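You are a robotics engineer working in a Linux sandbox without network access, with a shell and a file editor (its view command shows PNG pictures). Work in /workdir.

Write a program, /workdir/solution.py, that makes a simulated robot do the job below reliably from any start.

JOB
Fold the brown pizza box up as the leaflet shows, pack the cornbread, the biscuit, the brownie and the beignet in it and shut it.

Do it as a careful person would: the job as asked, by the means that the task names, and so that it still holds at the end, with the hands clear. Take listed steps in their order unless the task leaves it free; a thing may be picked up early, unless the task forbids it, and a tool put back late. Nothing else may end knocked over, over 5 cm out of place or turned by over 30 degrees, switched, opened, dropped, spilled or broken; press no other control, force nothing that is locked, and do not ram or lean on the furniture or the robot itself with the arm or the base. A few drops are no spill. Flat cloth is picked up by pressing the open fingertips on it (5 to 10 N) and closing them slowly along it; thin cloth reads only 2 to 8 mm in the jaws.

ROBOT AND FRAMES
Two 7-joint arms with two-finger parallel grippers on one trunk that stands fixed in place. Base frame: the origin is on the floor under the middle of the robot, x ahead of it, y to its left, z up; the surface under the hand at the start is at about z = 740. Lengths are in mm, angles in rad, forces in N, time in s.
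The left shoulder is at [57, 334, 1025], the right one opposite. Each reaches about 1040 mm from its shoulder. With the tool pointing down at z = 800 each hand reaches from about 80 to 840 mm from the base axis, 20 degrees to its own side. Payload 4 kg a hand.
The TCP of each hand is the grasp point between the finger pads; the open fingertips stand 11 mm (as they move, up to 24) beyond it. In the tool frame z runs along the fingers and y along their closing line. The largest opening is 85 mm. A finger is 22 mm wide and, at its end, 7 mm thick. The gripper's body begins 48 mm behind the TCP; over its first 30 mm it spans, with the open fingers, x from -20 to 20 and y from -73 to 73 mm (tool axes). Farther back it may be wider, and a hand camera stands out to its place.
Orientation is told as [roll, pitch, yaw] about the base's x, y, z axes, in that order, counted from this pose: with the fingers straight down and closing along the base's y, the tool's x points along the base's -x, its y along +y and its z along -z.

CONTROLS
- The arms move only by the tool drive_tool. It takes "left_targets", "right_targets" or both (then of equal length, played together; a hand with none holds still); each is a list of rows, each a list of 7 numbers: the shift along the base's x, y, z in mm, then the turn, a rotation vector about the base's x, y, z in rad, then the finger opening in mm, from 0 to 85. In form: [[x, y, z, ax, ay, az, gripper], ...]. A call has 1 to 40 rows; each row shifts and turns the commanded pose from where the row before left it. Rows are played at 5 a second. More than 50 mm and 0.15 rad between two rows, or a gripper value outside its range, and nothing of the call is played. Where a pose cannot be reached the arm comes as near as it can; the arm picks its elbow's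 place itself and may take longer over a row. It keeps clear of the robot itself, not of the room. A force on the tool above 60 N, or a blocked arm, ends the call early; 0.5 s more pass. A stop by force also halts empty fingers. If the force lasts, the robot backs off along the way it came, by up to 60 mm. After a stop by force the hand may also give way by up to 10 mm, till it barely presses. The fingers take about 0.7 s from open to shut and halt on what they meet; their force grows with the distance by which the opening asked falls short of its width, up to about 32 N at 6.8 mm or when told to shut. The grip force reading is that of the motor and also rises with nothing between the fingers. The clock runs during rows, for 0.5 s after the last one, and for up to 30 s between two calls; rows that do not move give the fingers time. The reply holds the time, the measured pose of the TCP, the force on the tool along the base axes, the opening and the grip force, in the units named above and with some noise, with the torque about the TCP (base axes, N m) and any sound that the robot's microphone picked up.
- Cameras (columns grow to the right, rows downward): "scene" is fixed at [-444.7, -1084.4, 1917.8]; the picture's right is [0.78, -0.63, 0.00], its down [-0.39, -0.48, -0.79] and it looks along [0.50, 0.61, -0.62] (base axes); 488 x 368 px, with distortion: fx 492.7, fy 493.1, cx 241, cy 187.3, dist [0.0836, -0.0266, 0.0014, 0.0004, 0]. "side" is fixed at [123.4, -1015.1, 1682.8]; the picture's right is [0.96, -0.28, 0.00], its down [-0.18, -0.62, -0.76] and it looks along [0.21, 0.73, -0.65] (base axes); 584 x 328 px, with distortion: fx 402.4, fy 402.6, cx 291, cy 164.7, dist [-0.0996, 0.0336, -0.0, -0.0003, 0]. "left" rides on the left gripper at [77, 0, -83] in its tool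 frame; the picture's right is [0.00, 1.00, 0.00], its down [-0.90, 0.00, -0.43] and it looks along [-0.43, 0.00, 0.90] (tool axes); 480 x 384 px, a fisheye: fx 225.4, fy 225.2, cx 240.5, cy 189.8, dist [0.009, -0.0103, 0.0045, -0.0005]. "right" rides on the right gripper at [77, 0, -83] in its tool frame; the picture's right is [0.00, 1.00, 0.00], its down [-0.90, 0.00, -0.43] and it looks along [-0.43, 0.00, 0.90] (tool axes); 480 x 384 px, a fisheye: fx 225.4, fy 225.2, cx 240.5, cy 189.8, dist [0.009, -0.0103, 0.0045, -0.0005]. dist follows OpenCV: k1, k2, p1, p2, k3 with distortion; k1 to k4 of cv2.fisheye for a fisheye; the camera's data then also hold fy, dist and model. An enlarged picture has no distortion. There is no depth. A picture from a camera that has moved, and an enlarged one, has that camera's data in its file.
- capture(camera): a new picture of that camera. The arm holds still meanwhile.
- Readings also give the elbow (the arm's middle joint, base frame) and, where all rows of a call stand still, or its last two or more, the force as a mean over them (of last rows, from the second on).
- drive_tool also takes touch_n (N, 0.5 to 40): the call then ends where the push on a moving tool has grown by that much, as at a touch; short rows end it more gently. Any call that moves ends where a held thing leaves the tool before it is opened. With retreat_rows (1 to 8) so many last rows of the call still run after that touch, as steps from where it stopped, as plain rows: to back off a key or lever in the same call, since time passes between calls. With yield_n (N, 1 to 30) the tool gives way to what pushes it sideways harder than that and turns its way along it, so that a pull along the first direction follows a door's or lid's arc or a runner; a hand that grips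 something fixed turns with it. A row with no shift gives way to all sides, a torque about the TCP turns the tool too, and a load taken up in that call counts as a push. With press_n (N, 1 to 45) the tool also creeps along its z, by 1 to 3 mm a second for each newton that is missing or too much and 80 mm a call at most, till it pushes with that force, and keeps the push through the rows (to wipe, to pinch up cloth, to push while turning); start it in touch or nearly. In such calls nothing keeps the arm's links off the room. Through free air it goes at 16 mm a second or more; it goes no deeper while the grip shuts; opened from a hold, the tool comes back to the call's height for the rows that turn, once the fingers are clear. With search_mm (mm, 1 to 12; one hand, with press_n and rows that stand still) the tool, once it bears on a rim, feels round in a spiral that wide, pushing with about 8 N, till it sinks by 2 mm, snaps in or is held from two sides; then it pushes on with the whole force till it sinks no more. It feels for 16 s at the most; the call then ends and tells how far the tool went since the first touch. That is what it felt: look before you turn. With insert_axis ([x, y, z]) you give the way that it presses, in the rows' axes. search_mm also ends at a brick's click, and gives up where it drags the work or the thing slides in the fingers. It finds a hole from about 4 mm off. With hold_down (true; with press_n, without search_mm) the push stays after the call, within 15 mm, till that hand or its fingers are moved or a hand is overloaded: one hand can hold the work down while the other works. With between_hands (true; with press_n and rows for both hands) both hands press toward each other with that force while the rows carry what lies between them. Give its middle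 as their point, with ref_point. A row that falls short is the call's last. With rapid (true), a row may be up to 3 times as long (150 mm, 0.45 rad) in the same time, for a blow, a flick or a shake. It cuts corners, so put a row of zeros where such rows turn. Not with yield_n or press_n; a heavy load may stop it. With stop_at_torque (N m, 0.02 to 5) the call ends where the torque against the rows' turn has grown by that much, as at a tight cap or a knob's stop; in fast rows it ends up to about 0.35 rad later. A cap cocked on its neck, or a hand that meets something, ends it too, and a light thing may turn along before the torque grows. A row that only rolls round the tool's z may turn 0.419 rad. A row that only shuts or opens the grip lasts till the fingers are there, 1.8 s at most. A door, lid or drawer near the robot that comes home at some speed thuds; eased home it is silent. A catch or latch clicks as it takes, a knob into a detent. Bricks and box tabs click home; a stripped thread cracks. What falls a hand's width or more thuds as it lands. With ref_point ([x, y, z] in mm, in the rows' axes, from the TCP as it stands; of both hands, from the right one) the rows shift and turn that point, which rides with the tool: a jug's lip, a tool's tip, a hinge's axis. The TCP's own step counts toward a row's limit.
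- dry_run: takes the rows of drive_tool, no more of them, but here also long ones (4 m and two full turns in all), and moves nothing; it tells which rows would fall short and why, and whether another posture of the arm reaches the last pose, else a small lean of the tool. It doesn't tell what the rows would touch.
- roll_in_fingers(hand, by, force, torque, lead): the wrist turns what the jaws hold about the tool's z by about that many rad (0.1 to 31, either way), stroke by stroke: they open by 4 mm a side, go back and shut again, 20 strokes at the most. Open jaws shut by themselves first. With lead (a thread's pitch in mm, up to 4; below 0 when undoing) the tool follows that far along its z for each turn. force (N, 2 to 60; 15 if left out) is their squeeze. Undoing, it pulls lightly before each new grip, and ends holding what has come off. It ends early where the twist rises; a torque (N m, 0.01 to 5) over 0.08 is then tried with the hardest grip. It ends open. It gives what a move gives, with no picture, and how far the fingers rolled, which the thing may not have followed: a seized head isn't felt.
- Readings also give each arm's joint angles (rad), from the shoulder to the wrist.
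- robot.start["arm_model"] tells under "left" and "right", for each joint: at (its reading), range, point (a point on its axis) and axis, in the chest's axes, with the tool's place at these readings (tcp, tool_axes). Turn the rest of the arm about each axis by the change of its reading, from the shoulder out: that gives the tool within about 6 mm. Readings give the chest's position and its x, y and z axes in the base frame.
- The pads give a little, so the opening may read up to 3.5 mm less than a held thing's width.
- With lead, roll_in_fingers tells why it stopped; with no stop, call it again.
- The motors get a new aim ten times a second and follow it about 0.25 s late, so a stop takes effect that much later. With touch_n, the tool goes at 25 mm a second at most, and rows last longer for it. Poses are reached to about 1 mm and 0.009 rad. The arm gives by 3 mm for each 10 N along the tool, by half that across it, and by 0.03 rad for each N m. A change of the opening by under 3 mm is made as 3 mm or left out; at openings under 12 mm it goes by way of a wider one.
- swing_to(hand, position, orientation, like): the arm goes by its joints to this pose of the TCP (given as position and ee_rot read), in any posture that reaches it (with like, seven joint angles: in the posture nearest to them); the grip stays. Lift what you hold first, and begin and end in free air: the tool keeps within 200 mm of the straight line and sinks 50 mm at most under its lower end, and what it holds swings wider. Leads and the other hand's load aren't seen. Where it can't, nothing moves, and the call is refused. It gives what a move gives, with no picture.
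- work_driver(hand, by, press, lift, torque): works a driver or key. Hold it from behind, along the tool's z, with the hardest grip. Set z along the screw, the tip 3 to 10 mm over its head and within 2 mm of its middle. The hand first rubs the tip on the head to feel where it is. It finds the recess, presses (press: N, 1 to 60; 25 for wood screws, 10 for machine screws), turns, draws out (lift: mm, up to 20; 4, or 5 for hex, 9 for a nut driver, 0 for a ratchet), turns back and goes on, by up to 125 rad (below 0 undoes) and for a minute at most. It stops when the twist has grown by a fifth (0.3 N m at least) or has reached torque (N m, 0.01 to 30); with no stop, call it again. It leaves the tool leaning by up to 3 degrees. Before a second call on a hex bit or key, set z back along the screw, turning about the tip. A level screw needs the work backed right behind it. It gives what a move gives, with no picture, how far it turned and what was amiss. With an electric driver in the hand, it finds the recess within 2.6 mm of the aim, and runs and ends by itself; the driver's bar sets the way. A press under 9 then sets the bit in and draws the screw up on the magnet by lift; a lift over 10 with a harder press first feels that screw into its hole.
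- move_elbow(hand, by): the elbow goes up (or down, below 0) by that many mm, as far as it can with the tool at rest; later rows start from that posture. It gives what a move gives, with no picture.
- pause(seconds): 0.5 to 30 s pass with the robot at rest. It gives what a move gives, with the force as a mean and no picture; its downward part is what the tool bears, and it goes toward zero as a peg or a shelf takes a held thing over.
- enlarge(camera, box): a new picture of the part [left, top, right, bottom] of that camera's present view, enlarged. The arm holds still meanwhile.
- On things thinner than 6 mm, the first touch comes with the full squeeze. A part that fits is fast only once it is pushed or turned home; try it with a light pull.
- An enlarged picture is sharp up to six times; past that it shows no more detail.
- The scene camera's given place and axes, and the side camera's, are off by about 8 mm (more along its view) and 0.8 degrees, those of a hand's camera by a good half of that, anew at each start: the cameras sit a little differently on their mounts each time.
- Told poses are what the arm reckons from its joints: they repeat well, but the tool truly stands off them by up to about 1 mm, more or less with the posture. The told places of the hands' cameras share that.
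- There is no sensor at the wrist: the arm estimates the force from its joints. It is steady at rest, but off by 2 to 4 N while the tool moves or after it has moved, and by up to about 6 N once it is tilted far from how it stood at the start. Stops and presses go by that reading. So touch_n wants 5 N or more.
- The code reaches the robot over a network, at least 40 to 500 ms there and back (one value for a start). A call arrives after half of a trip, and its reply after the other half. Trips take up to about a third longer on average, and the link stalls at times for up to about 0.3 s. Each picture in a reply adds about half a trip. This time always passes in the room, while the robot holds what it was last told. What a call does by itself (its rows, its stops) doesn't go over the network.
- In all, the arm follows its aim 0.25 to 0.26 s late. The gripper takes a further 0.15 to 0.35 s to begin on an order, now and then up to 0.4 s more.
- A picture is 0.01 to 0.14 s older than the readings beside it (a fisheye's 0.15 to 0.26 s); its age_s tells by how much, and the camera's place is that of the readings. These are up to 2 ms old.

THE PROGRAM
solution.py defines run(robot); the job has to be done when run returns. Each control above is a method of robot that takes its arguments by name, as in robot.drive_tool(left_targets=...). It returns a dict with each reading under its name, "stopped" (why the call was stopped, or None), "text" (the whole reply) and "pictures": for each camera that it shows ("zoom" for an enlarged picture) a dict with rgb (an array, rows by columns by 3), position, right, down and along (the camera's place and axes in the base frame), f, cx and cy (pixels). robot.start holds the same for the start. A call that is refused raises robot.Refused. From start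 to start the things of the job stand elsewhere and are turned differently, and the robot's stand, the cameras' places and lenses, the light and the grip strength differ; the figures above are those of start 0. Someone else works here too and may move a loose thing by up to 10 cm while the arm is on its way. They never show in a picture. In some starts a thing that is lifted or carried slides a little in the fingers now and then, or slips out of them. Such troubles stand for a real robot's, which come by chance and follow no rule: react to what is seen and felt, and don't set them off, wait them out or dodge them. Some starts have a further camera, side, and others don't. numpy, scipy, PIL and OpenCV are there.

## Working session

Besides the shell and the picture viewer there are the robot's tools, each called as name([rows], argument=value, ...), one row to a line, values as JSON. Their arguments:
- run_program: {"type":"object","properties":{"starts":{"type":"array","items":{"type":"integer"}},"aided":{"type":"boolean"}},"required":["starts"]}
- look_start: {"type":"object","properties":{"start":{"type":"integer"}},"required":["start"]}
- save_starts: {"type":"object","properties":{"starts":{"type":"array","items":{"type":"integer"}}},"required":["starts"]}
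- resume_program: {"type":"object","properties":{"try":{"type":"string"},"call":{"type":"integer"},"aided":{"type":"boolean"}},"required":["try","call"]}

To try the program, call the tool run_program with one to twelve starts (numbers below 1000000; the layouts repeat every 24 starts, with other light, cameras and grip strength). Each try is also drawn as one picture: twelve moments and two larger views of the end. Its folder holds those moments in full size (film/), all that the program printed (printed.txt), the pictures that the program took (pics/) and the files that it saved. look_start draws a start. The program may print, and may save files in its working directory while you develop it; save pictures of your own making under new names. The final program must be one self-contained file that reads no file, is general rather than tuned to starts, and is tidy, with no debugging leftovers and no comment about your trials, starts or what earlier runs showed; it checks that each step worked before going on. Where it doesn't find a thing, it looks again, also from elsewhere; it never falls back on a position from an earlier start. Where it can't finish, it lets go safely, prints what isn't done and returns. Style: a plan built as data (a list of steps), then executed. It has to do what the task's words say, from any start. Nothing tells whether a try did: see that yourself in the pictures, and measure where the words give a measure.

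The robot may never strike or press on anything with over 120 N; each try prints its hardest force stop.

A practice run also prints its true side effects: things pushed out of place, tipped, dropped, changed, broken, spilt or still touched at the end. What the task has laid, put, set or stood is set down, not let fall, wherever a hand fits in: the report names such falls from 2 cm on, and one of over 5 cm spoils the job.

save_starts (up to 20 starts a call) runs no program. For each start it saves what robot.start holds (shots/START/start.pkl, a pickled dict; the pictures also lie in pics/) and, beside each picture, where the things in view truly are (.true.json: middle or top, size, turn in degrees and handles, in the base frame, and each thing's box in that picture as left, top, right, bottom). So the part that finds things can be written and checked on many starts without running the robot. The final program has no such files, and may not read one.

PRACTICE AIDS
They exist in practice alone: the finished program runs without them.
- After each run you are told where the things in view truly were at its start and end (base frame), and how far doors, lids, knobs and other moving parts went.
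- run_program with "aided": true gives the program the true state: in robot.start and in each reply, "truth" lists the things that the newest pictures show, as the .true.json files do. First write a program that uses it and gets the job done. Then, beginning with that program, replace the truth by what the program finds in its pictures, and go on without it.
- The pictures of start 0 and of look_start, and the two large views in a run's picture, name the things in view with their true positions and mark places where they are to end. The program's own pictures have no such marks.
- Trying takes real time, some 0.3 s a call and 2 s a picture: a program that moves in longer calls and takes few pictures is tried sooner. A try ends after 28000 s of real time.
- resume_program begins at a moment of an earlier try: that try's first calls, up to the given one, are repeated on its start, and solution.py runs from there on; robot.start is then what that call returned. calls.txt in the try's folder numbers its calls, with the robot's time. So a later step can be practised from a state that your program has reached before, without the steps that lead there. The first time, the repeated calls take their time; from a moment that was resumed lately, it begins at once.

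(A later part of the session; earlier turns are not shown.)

View /workdir/runs/066_start126/film.png

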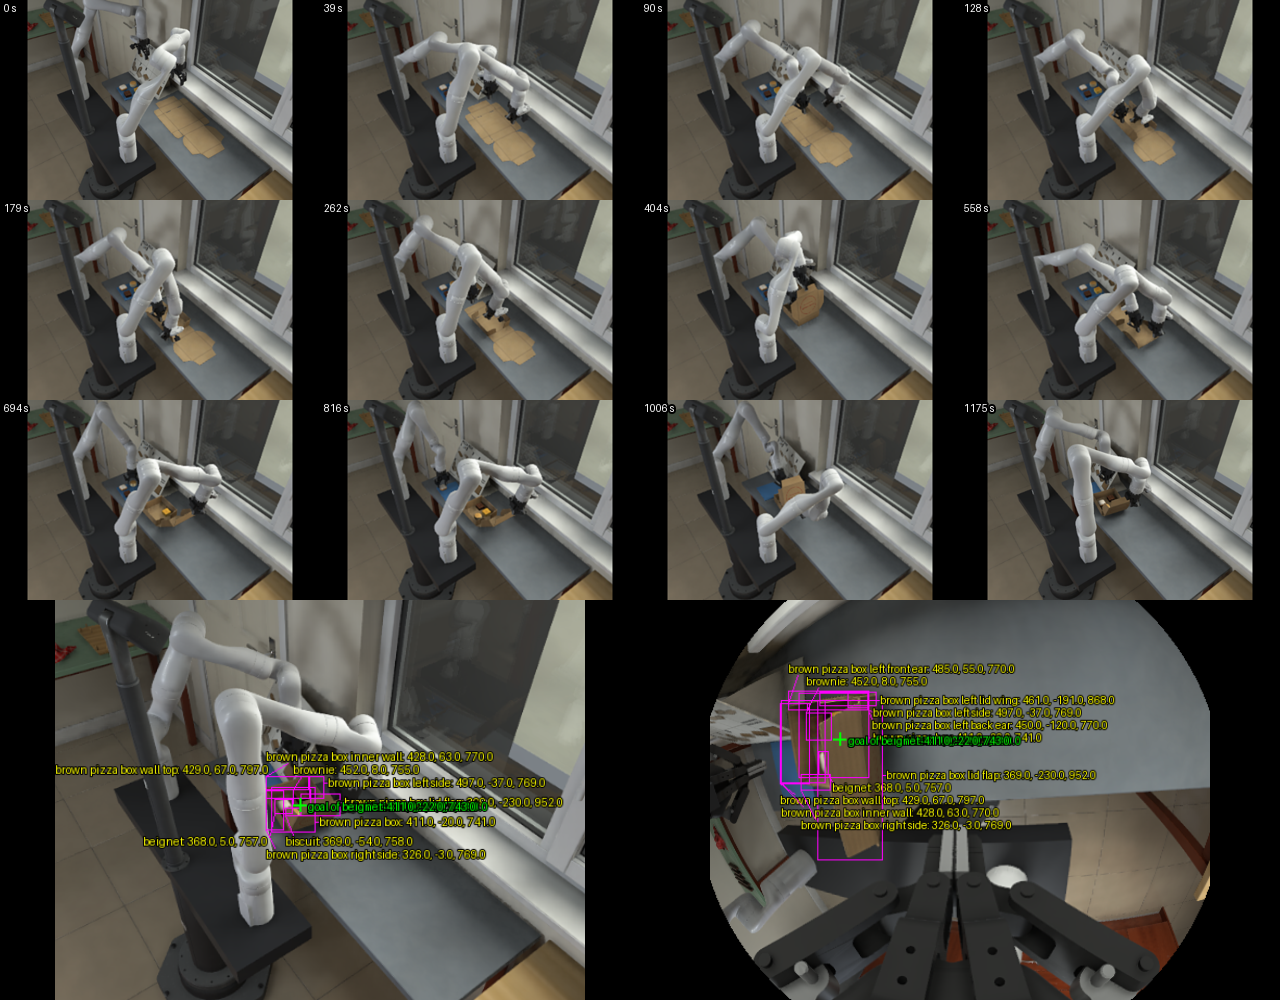

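View /workdir/runs/066_start131/film.png

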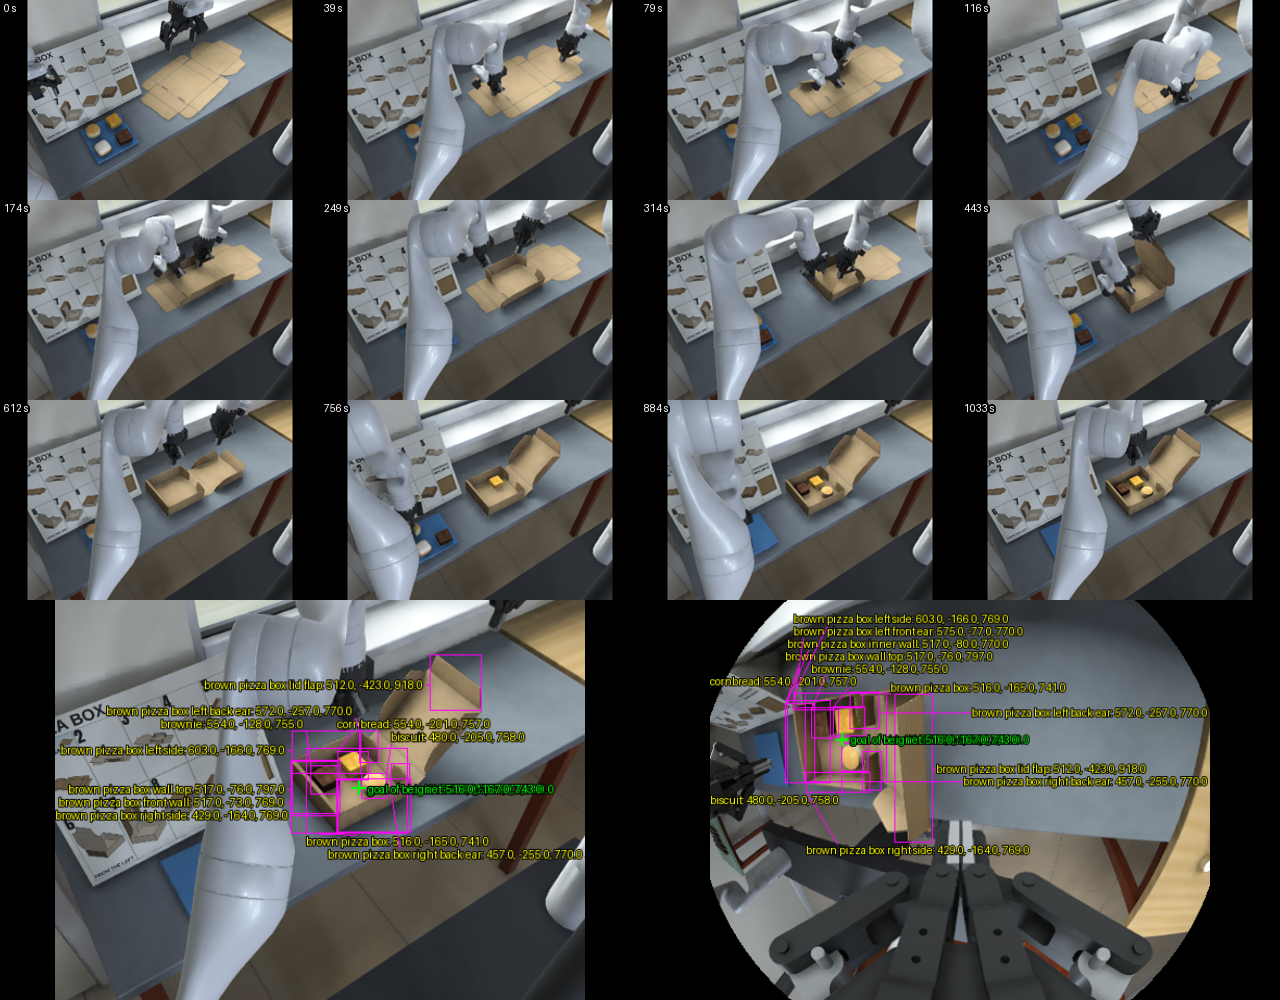

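```bash
cd /workdir; ls work; wc -l work/s_*.py; ls runs | tail -30
```

```text
b.sh
back.py
bak
beig_cases.pkl
beig_res.pkl
cam.py
chk.py
cr.py
dev.py
e1.py
e10.py
e11.py
e12.py
e13.py
e14.py
e15.py
e16.py
e17.py
e2.py
e3.py
e4.py
e5.py
e6.py
e7.py
e8.py
e9.py
ev.py
f1.py
food0.pkl
food1.pkl
front.py
gf.py
gm.py
gs.py
ky.py
leaf1.png
leaf2.png
leaf3.png
lib.py
lifts.py
lv.sh
m.png
m2.png
m_left0.png
m_left1.png
m_right0.png
m_right1.png
m_scene0.png
m_scene1.png
mk.sh
mont.py
mv.py
ortho.png
ov.py
p.sh
res.py
rl.py
s_base.py
s_model.py
s_plan.py
s_skills.py
s_vision.py
sh1.py
smoke.py
st.py
st2.py
st3.py
summ.py
tab.py
tab2.py
tab3.py
tones.pkl
v1.py
v10.py
v11.py
v12.py
v13.py
v14.py
v15.py
v16.py
v17.py
v18.py
v2.py
v3.py
v4.py
v5.py
v6.py
v7.py
v8.py
v9.py
vd.py
vl.py
x1.py
x2.py
xa.py
xbase.py
xg.py
xh.py
xi.py
xj.py
xk.py
xl.py
xm.py
  243 work/s_base.py
   94 work/s_model.py
  129 work/s_plan.py
  557 work/s_skills.py
  348 work/s_vision.py
 1371 total
059_start99
060_start89
061_start89
062_start110
062_start111
062_start112
062_start113
062_start114
062_start115
062_start116
062_start117
062_start118
062_start119
062_start120
062_start121
063_start110
064_start110
065_start110
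066_start122
066_start123
066_start124
066_start125
066_start126
066_start127
066_start128
066_start129
066_start130
066_start131
066_start132
066_start133
```

```bash
cd /workdir/work; cat s_plan.py
```

```text
# ---------------------------------------------------------------- the plan

class Job:
    """What is known of the table, the box and the food, and the means to look again."""

    def __init__(self, robot):
        self.arms = Arms(robot)
        self.cameras = {hand: Camera() for hand in HANDS}
        self.box = self.table_edge = self.free_until = None
        self.locked = False
        self.foods = {}
        self.slack_grips = {name: [] for name in FOODS}

    def views(self, hands=HANDS):
        return [View(hand, self.cameras[hand], self.arms.robot.capture(camera=hand)["pictures"][hand],
                     self.arms.measured(hand)) for hand in hands]

    def look(self, unsure=(), hands=HANDS):
        """Find the box again and tell how far it has moved."""
        ends = [(0, 90, 0), (0, -200, 0)]
        before = self.box.world(ends)
        loose = [name for name in CREASES if unsure and not (self.locked and name in LOCKED)]
        track_box(self.box, self.views(hands), self.table_edge, loose, unsure)
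        return np.linalg.norm(self.box.world(ends) - before, axis=1).max()

    def look_at_food(self, view=None):
        """Note the pastries that the left camera shows, and tell their names."""
        view = view or self.views(["left"])[0]
        seen = []
        for name in FOODS:
            food, known = spot_food(view, name, self.box, self.table_edge), self.foods.get(name)
            hidden = known and np.isnan(view.at(view.warmth, [known.world((0, 0, 35))]))[0]
            if food and not (hidden and known.distance(food.origin) > 0):
                self.foods[name] = food
                seen.append(name)
        return seen


def survey(job, attempt=0):
    """Look over the table from several places: find the blank, the free room and the food."""
    arms, views = job.arms, []
    for hand in HANDS:
        arms.unwind(hand, 180)
        arms.untwist(hand)
    for x, y, height in ((350, -100, 300), (440, -165, 260)):
        arms.travel(**{hand: Frame().tip((x, y + 160 * SIDE[hand] - 60 * (attempt % 3), height), tool(180))
                       for hand in HANDS})
        views += job.views()
    box = find_blank(views)
    arms.travel(**{hand: box.tip((-50, v, 170), box.reachable(hand, [(-50, v, 170)], tool(180)))
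                   for hand, v in (("left", 110), ("right", -210))})
    views += job.views()
    arms.travel(**{hand: box.tip((0, v, 175), holder_axes(box, hand, (0, v, 175), 4))
                   for hand, v in (("left", 45), ("right", -200))})
    views += job.views()
    calibrate(job.cameras, views, box)
    job.table_edge, job.free_until = map_table(views[:6], box)
    job.box = box
    job.look_at_food(views[0])


def recover(job, panels):
    """Let go of everything, lift the hands clear and see how the box stands now."""
    arms = job.arms
    for hand in HANDS:
        arms.adopt(hand)
        if arms.measured(hand).opening > 1.5:
            arms.let_go(hand, 80 if panels == FRONT else min(arms.aim[hand].opening + 20, 85))
    arms.travel(20, **{hand: arms.raised(hand, 130) for hand in HANDS})
    if job.box:
        watch(job, panels)


Step = namedtuple("Step", "title station action arguments panels is_done")
FLAT, ROLLED = (237, -170), (122, -60)  # clearance and most_y, before and after the front wall is up
ELBOW_ROOM = 425  # the least x at which the left arm gets to the near side of the box


def folding(title, station, action, arguments, panels, least):
    return Step(title, station, action, arguments, panels,
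                lambda job: all(job.box.angles[name] > least for name in panels))


PLAN = [
    Step("find the blank", None, survey, (), (), lambda job: job.box is not None),
    folding("fold the far wall up", Station(154, *FLAT), crease, ["far wall"], ["far wall"], 80),
    folding("fold the near wall up", Station(182, *FLAT, ELBOW_ROOM), crease, ["near wall"], ["near wall"], 80),
    folding("fold the back ears in", Station(179, *FLAT), fold_ears, ["back"], EARS["back"], EAR_FOLDED),
    folding("fold the front ears in", Station(179, *FLAT), fold_ears, ["front"], EARS["front"], EAR_FOLDED),
    Step("roll the front wall and lock it", Station(179, *FLAT), roll_front, (), FRONT, lambda job: job.locked),
    folding("fold the back wall up", Station(167, *ROLLED, ELBOW_ROOM), raise_back, [1], ["back wall"], 15),
    Step("lay the lid back", None, lay_lid_back, (), ["back wall"], lambda job: job.box.angles["back wall"] < 12),
    folding("fold the near wing", Station(167, *ROLLED, ELBOW_ROOM), crease, ["near wing"], ["near wing"], 82),
    folding("fold the far wing", Station(167, *ROLLED), crease, ["far wing"], ["far wing"], 82),
    folding("fold the flap", Station(167, *ROLLED), crease, ["flap"], ["flap"], 45),
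    folding("raise the lid again", Station(167, *ROLLED), raise_back, [8], ["back wall"], 20),
    *[Step("pack the " + name, None, pack, [name], (), lambda job, name=name: is_on_spot(job, name)) for name in FOODS],
    Step("check the packing", None, repack, (), (), lambda job: all(is_packed(job, name) for name in FOODS)),
    Step("shut the lid", None, shut_lid, (), LID, is_shut),
]


def carry_out(job, step, refused):
    """Try a step until it is seen to be done; tell whether it is."""
    mishaps = (*MISHAPS, refused)
    for attempt in range(8):
        try:
            if step.station:
                square_up(job, step.station)
            step.action(job, *step.arguments, attempt=attempt)
        except mishaps as trouble:
            print(f"{step.title}: {trouble}")
            try:
                recover(job, step.panels)
            except mishaps as trouble:
                print(f"backing off: {trouble}")
                continue
        if step.is_done(job):
            return True
    return False


def run(robot):
    job = Job(robot)
    for index, step in enumerate(PLAN):
        if not carry_out(job, step, robot.Refused):
            print("Not done:", "; ".join(later.title for later in PLAN[index:]))
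            return
    print("The box is folded, packed and shut.")
```

```bash
cd /workdir/work; cat s_skills.py | sed -n 1,300p
```

```text
# ---------------------------------------------------------------- handling the card

def lid_swing(box):
    """How far the lid has come over: 0 on the table, 180 on the box."""
    return box.angles["back wall"] + box.angles["lid"]


def watch(job, unsure=()):
    """Raise both hands over the box and look at all of it."""
    arms, box = job.arms, job.box

    def above(hand, v, lean):
        return box.tip((0, v, 175), holder_axes(box, hand, (0, v, 175), lean))

    arms.travel(**{hand: arms.raised(hand, 130) for hand in HANDS})
    for _ in range(3):
        lid_is_up = lid_swing(box) > 12
        arms.travel(left=above("left", 20 if job.locked else 45, 4),
                    right=box.tip((0, -330, 270), tool(180, 0, -15)) if lid_is_up else above("right", -200, 4))
        if job.look(unsure) < 30:
            return
    raise Trouble("the box does not stay in place")


def hover(job, stance):
    """Go to the poses that stance() gives and make sure that the box is still under them."""
    job.arms.travel(**stance())
    if job.look() > 12:
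        raise Trouble("the box has been moved")


def drag(job, goal):
    """Slide the box toward a place with a fingertip near each of its ends."""
    arms, box = job.arms, job.box

    def pick(choices, deepest):
        return next((v for v in choices if 25 < box.world((0, v, 0))[0] - job.table_edge < deepest), choices[-1])

    spots = {"left": pick((30, -20) if box.angles["near front ear"] > 30 else (125, 60, 0), 250),
             "right": pick((-270, -230, -190), 320)}

    def route():
        stretch = max(np.linalg.norm(Frame(*goal).world((0, v, 0)) - box.world((0, v, 0))) for v in spots.values())
        way = (goal - box.place) * min(stretch + 4, 130) / stretch
        return [Frame(*(box.place + way * t)) for t in np.linspace(0, 1, 7)]

    axes = {hand: Frame().reachable(hand, [frame.world((0, v, -TABLE)) for frame in route()],
                                    tool(WORK_YAW[hand], 0, 5 * SIDE[hand])) for hand, v in spots.items()}

    def fingers(frame, height):
        return {hand: frame.tip((0, v, height), frame.axes.T @ axes[hand]) for hand, v in spots.items()}

    hover(job, lambda: fingers(box, 110))
    arms.travel(25, **fingers(box, 17))
    shifts = {hand: [frame.world((0, v, 0)) - box.world((0, v, 0)) for frame in route()[1:]]
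              for hand, v in spots.items()}
    ways = {hand: np.linalg.norm(shifts[hand][-1]) for hand in HANDS}
    arms.press({hand: 7 + 10 * ways[hand] / sum(ways.values()) for hand in HANDS})  # the pivot bears less
    arms.follow(8, **{hand: [arms.shifted(hand, shift) for shift in shifts[hand]] for hand in HANDS})
    box.place = route()[-1].place
    watch(job)


Station = namedtuple("Station", "inset clearance most_y least_x", defaults=[0])


def square_up(job, station):
    """Bring the box square to the table, `inset` in from its edge and clear of other things."""
    goal = np.array([max(job.table_edge + station.inset, station.least_x),
                     min(job.free_until - station.clearance, station.most_y), 0])
    for _ in range(8):
        if np.all(np.abs(job.box.place - goal) < (8, 15, 3)):
            return
        drag(job, goal)
    raise Trouble("the box does not slide into place")


def holder_axes(box, hand, point, lean):
    return box.reachable(hand, [point], tool(WORK_YAW[hand], 0, lean * SIDE[hand]))


def hold_down(job, holder, spot, approach, lean=24, force=35):
    """Pin the card at a spot with one hand while the other comes down through approach(height)."""
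    def hold(height):
        return job.box.tip((*spot, height), holder_axes(job.box, holder, (*spot, 0), lean))

    hover(job, lambda: {OTHER[holder]: approach(100), holder: hold(100)})
    job.arms.travel(25, **{OTHER[holder]: approach(12), holder: hold(18)})
    job.arms.press({holder: force})


def lift_edge(job, hand, finger, outward, length, angle):
    """Push a fingertip against a flat panel's edge and lift it by friction, so that it stays ajar.

    finger(out, height) is the pose with the fingertip this far out from the hinge."""
    arms, outward = job.arms, job.box.axes @ outward
    arms.follow(3, **{OTHER[hand]: arms.shifted(OTHER[hand], 3.5 * outward)})
    for overlap in (13, 14, 15, 16):
        arms.follow(5, **{hand: finger(length + 7, -4.5)})
        idle = arms.force(hand)
        arms.follow(3, **{hand: finger(length - overlap, -4.5)})
        arms.follow(5, **{hand: [finger(length * cos(a) - overlap * cos(a / 2), (length - 0.3 * overlap) * sin(a))
                                 for a in range(0, angle + 1, 5)]})
        bears = (arms.force(hand) - idle) @ outward > 4
        arms.follow(12, **{hand: [finger(length + 10, length * sin(angle)), finger(length + 12, 9)]})
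        if bears:
            return


AJAR = 20  # from this angle on a fingertip gets under a panel
Crease = namedtuple("Crease", "hand yaw hinge length holder peak hold lean late_lean")
CREASES = {
    "far wall": Crease("right", 90, (86.5, -10), 54.5, (-20, 10), 153, 8, 0, 18),
    "near wall": Crease("left", 270, (-86.5, 10), 54.5, (20, -10), 155, 8, 0, 18),
    "near wing": Crease("left", 270, (-82.4, -222), 45.6, (20, -245), 159, 8, 10, 18),
    "far wing": Crease("right", 90, (82.4, -250), 45.6, (-20, -230), 155, 8, 0, 18),
    "flap": Crease("right", 180, (0, -320), 45.5, (0, -215), 125, 0, 0, 0),
}


def crease(job, name, attempt=0):
    """Fold a panel up from the table and overbend it, so that it springs back to upright."""
    arms, box, spec = job.arms, job.box, CREASES[name]
    hand, holder, length = spec.hand, OTHER[spec.hand], spec.length
    hinge, outward = np.array([*spec.hinge, 0]), np.array([*PANELS[name].outward, 0])
    upright = tool(spec.yaw)
    pad_back = (0, -7 * np.sign(upright[:, 1] @ outward), 0)

    def leaned(lean):
        return turn(np.cross(Z, outward), 2) @ tool(spec.yaw, 0, lean * SIDE[hand])

    least = next((lean for lean in range(spec.lean, 34, 2) if np.linalg.norm(
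        box.to_wrist(hand, hinge + outward * length / 2, leaned(lean))) < FULL_STRETCH), 34)

    def finger(out, height, late=0):
        lean = least + late * max(spec.late_lean - least, 0)
        return box.tip(hinge + outward * out + Z * (height + 8.5 * sin(lean)), leaned(lean), 0, pad_back)

    def against(angle):
        radius, gap = length - 12, np.interp(angle, [90, 130], [7, 1.5])
        return finger(radius * cos(angle) + gap * sin(angle), radius * sin(angle) - gap * cos(angle),
                      np.interp(angle, [90, 120], [0.5, 1]))

    hold_down(job, holder, spec.holder, lambda height: finger(length + 8, height))
    if box.angles[name] < AJAR:
        lift_edge(job, hand, finger, outward, length, 50)
    scale = length / 54.5
    arms.follow(6, **{hand: [finger(length + 11, 0), finger(length - 7, 0), finger(length - 11, 10 * scale),
                             finger(length - 17 * scale, 20 * scale), finger(25.5 * scale, 31 * scale, 0.2),
                             finger(13.5, length - 15.5, 0.4), against(90)]})
    peak = spec.peak + 4 * attempt * (box.angles[name] > 60)
    arms.follow(10, **{hand: [against(a) for a in np.linspace(95, peak, 7)]})
    if spec.hold:
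        arms.wait(spec.hold)
    arms.follow(15, **{hand: [against(a) for a in np.linspace(peak, 90, 5)]
                       + [finger(length - 12, length - 10, 1), finger(length - 12, 100, 1)]})
    arms.travel(**{holder: arms.raised(holder, 100)})
    box.angles[name] = 0.56 * peak
    watch(job, [name])


EARS = {end: (f"far {end} ear", f"near {end} ear") for end in ("back", "front")}
EAR_FOLDED = 60


def fold_ears(job, end, attempt=0):
    """Sweep the two ears at one end of the side walls in over the floor."""
    arms, box = job.arms, job.box
    e = 1 if end == "front" else -1
    hand = "left" if end == "front" else "right"
    holder = OTHER[hand]

    def finger(s, angle, height=22):
        axes = box.reachable(hand, [(125 * s, 135 * e, 22), (40 * s, 60 * e, 22)], tool(WORK_YAW[hand], 0, 8 * e))
        along, normal = np.array([-sin(angle), cos(angle)]), np.array([cos(angle), sin(angle)])
        thickness = max(np.abs(normal) @ (7, 11), np.abs(normal) @ (13.5, 7.5)) + CARD / 2
        u, v = np.array([86.5, 88.3]) + 45 * along + thickness * normal
        return box.tip((u * s, v * e, height), axes)

    def brace(s, height):
        """On the floor, with the knuckle where it keeps the wall from tipping in: there the ear would jam."""
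        axes = holder_axes(box, holder, (53 * s, -44 * e, 0), 18)
        return box.tip((53 * s + 52 * axes[0, 2], -44 * e, height), axes)

    for s, name in zip((1, -1), EARS[end]):
        if box.angles[name] > EAR_FOLDED:
            continue
        hover(job, lambda: {hand: finger(s, -35, 110), holder: brace(s, 110)})
        arms.travel(25, **{hand: finger(s, -35), holder: brace(s, 18)})
        arms.press({holder: 28})
        arms.follow(10, **{hand: [finger(s, a) for a in range(-30, 146, 5)]})
        arms.wait(8)
        arms.follow(15, **{hand: [finger(s, a) for a in range(145, 54, -15)] + [finger(s, 55, 110)]})
        arms.travel(**{holder: arms.raised(holder, 110)})
        box.angles[name] = 83
    watch(job, EARS[end])


FRONT = ("front wall", "wall top", "inner wall")
LOCKED = dict.fromkeys([*FRONT, "near wall", "far wall", "near front ear", "far front ear"], 90)


def astride(box, v, height, opening, lean=0):
    """The left hand with a finger on each side of the front wall, the outer fingertip at this place."""
    return box.tip((0, v, height), tool(180, 0, lean), opening, (0, -opening / 2, 0))


def sweep_front(job):
    """Lift the flat inner wall by its edge and sweep it up and over, until the front wall stands."""
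    arms, box = job.arms, job.box

    def pusher(v, height, opening=0, lean=2):
        return box.tip((0, v, height), tool(180, 0, lean), opening, (0, opening / 2 + 7, 0))

    def swing(radius, angle, dv=0, dz=0, opening=0, lean=2):
        return pusher(91.5 + radius * cos(angle) + dv, radius * sin(angle) + dz, opening, lean)

    hold_down(job, "right", (0, -30), lambda height: pusher(214, height), lean=15)
    lift_edge(job, "left", lambda out, height: pusher(151.5 + out, height), Y, 55.5, 60)
    arms.follow(6, left=[pusher(208, 8), pusher(198, 18), swing(104, 26, 6, -17, 0, 6), swing(104, 35, 6, -19, 0, 12)])
    arms.follow(8, left=[swing(104, a, 5, -22, 0, 12) for a in (45, 55, 62)])
    arms.follow(8, left=[swing(91, 70, 3, -4, 20, 12), swing(91, 85, 2, 0, 38, 12),
                         swing(91, 97, 0, 0, 38, 16), swing(91, 108, 0, 0, 38, 20)])
    arms.follow(6, left=[astride(box, 98, 62, 38, 20), astride(box, 94, 52, 38, 20), astride(box, 94, 42, 38, 20)])


def catch_front(job):
    """Stand a front wall that has sprung back up again, with the inner finger above its curl."""
    box = job.box
    hold_down(job, "right", (0, -30), lambda height: astride(box, 165, height + 16, 75, 55), lean=15)
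    job.arms.follow(6, left=[astride(box, 94 + 43 * cos(a), 46 * sin(a), 75, 55) for a in (45, 60, 75, 90)]
                    + [astride(box, 94, 52, 50, 25), astride(box, 94, 42, 38, 20)])


def roll_front(job, attempt=0):
    """Raise the front wall, roll the inner wall over the ears and press its tabs home."""
    arms, box = job.arms, job.box
    press_spot = (-68, 84, 55)
    tilt = next((t for t in range(0, 24, 2) if np.linalg.norm(
        box.to_wrist("right", press_spot, tool(90, t - 12, -30))) > REACH[0]), 24)

    def presser(height):
        return box.tip((*press_spot[:2], height), tool(90, tilt - 12, -30), 0, (6, 0, 0))

    is_creased = box.angles["front wall"] > 30
    if is_creased:
        catch_front(job)
    else:
        sweep_front(job)
    for height, opening, lean in ((32, 38, 12), (26, 36, 6), (22, 30, 0), (19, 22, 0), (17, 14, 0)):
        arms.follow(6, 1, left=astride(box, 94, height, opening, lean))
        if height == 26 and not is_creased and arms.force("left")[2] < 8:
            raise Trouble("the wall has slipped off the finger")
    arms.set_opening("left", 5)
    arms.follow(2, left=box.tip((0, 88, 8), tool(180, tilt), 5))
    arms.travel(right=arms.raised("right", 70))
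    arms.follow(right=presser(88))
    arms.travel(15, right=presser(76))
    arms.press({"right": 40})
    arms.wait(8)
    for _ in range(2):
        if arms.clicks < 2:
            arms.follow(1, left=arms.shifted("left", -7 * Z), right=arms.shifted("right", -3 * Z))
            arms.wait(8)
    arms.travel(right=[presser(88), box.tip((0, -30, 130), holder_axes(box, "right", (0, -30, 0), 15))])
    arms.let_go("left", 45 if arms.clicks >= 2 else 80)
    box.angles.update(LOCKED)
    watch(job, FRONT)
    job.locked = arms.clicks >= 2 and all(abs(box.angles[name] - 90) < 20 for name in FRONT)
    if job.locked:
        box.angles.update(LOCKED)


def lift_flap(job):
    """Set the flat flap ajar, just enough to take hold of it."""
    def finger(out, height):
        return job.box.tip((0, -320 - out, height), tool(180, 0, -2), 0, (0, -7, 0))

    hold_down(job, "left", (0, -215), lambda height: finger(54, height))
    lift_edge(job, "right", finger, -Y, 45.5, 60)
    job.box.angles["flap"] = 30
    watch(job, ["flap"])


def raise_back(job, seconds, attempt=0):
    """Swing the lid up by its flap and hold the back wall against the ears for a while."""
    arms, box = job.arms, job.box
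    if box.angles["flap"] < AJAR + 4 * attempt:
        lift_flap(job)
    start, flap = box.angles["back wall"], box.angles["flap"]
    if flap < AJAR:
        raise Trouble("the flap does not stay ajar")
    bend, depth = max(45 - flap, 0), np.interp(flap, [30, 50], [26, 16])  # to keep the hand off the table

    def grip(angle, opening, out=0):
        lean = min(flap + bend - 90 + angle, 25)
        slant, radius = lean - bend * (opening > 0), 228.5 + 3 * min(angle / 20, 1)
        return box.tip((0, -91.5 - radius * cos(angle) + (depth + out) * sin(slant),
                        1.5 + radius * sin(angle) + (depth + out) * cos(slant)), tool(180, 0, lean), opening)
```

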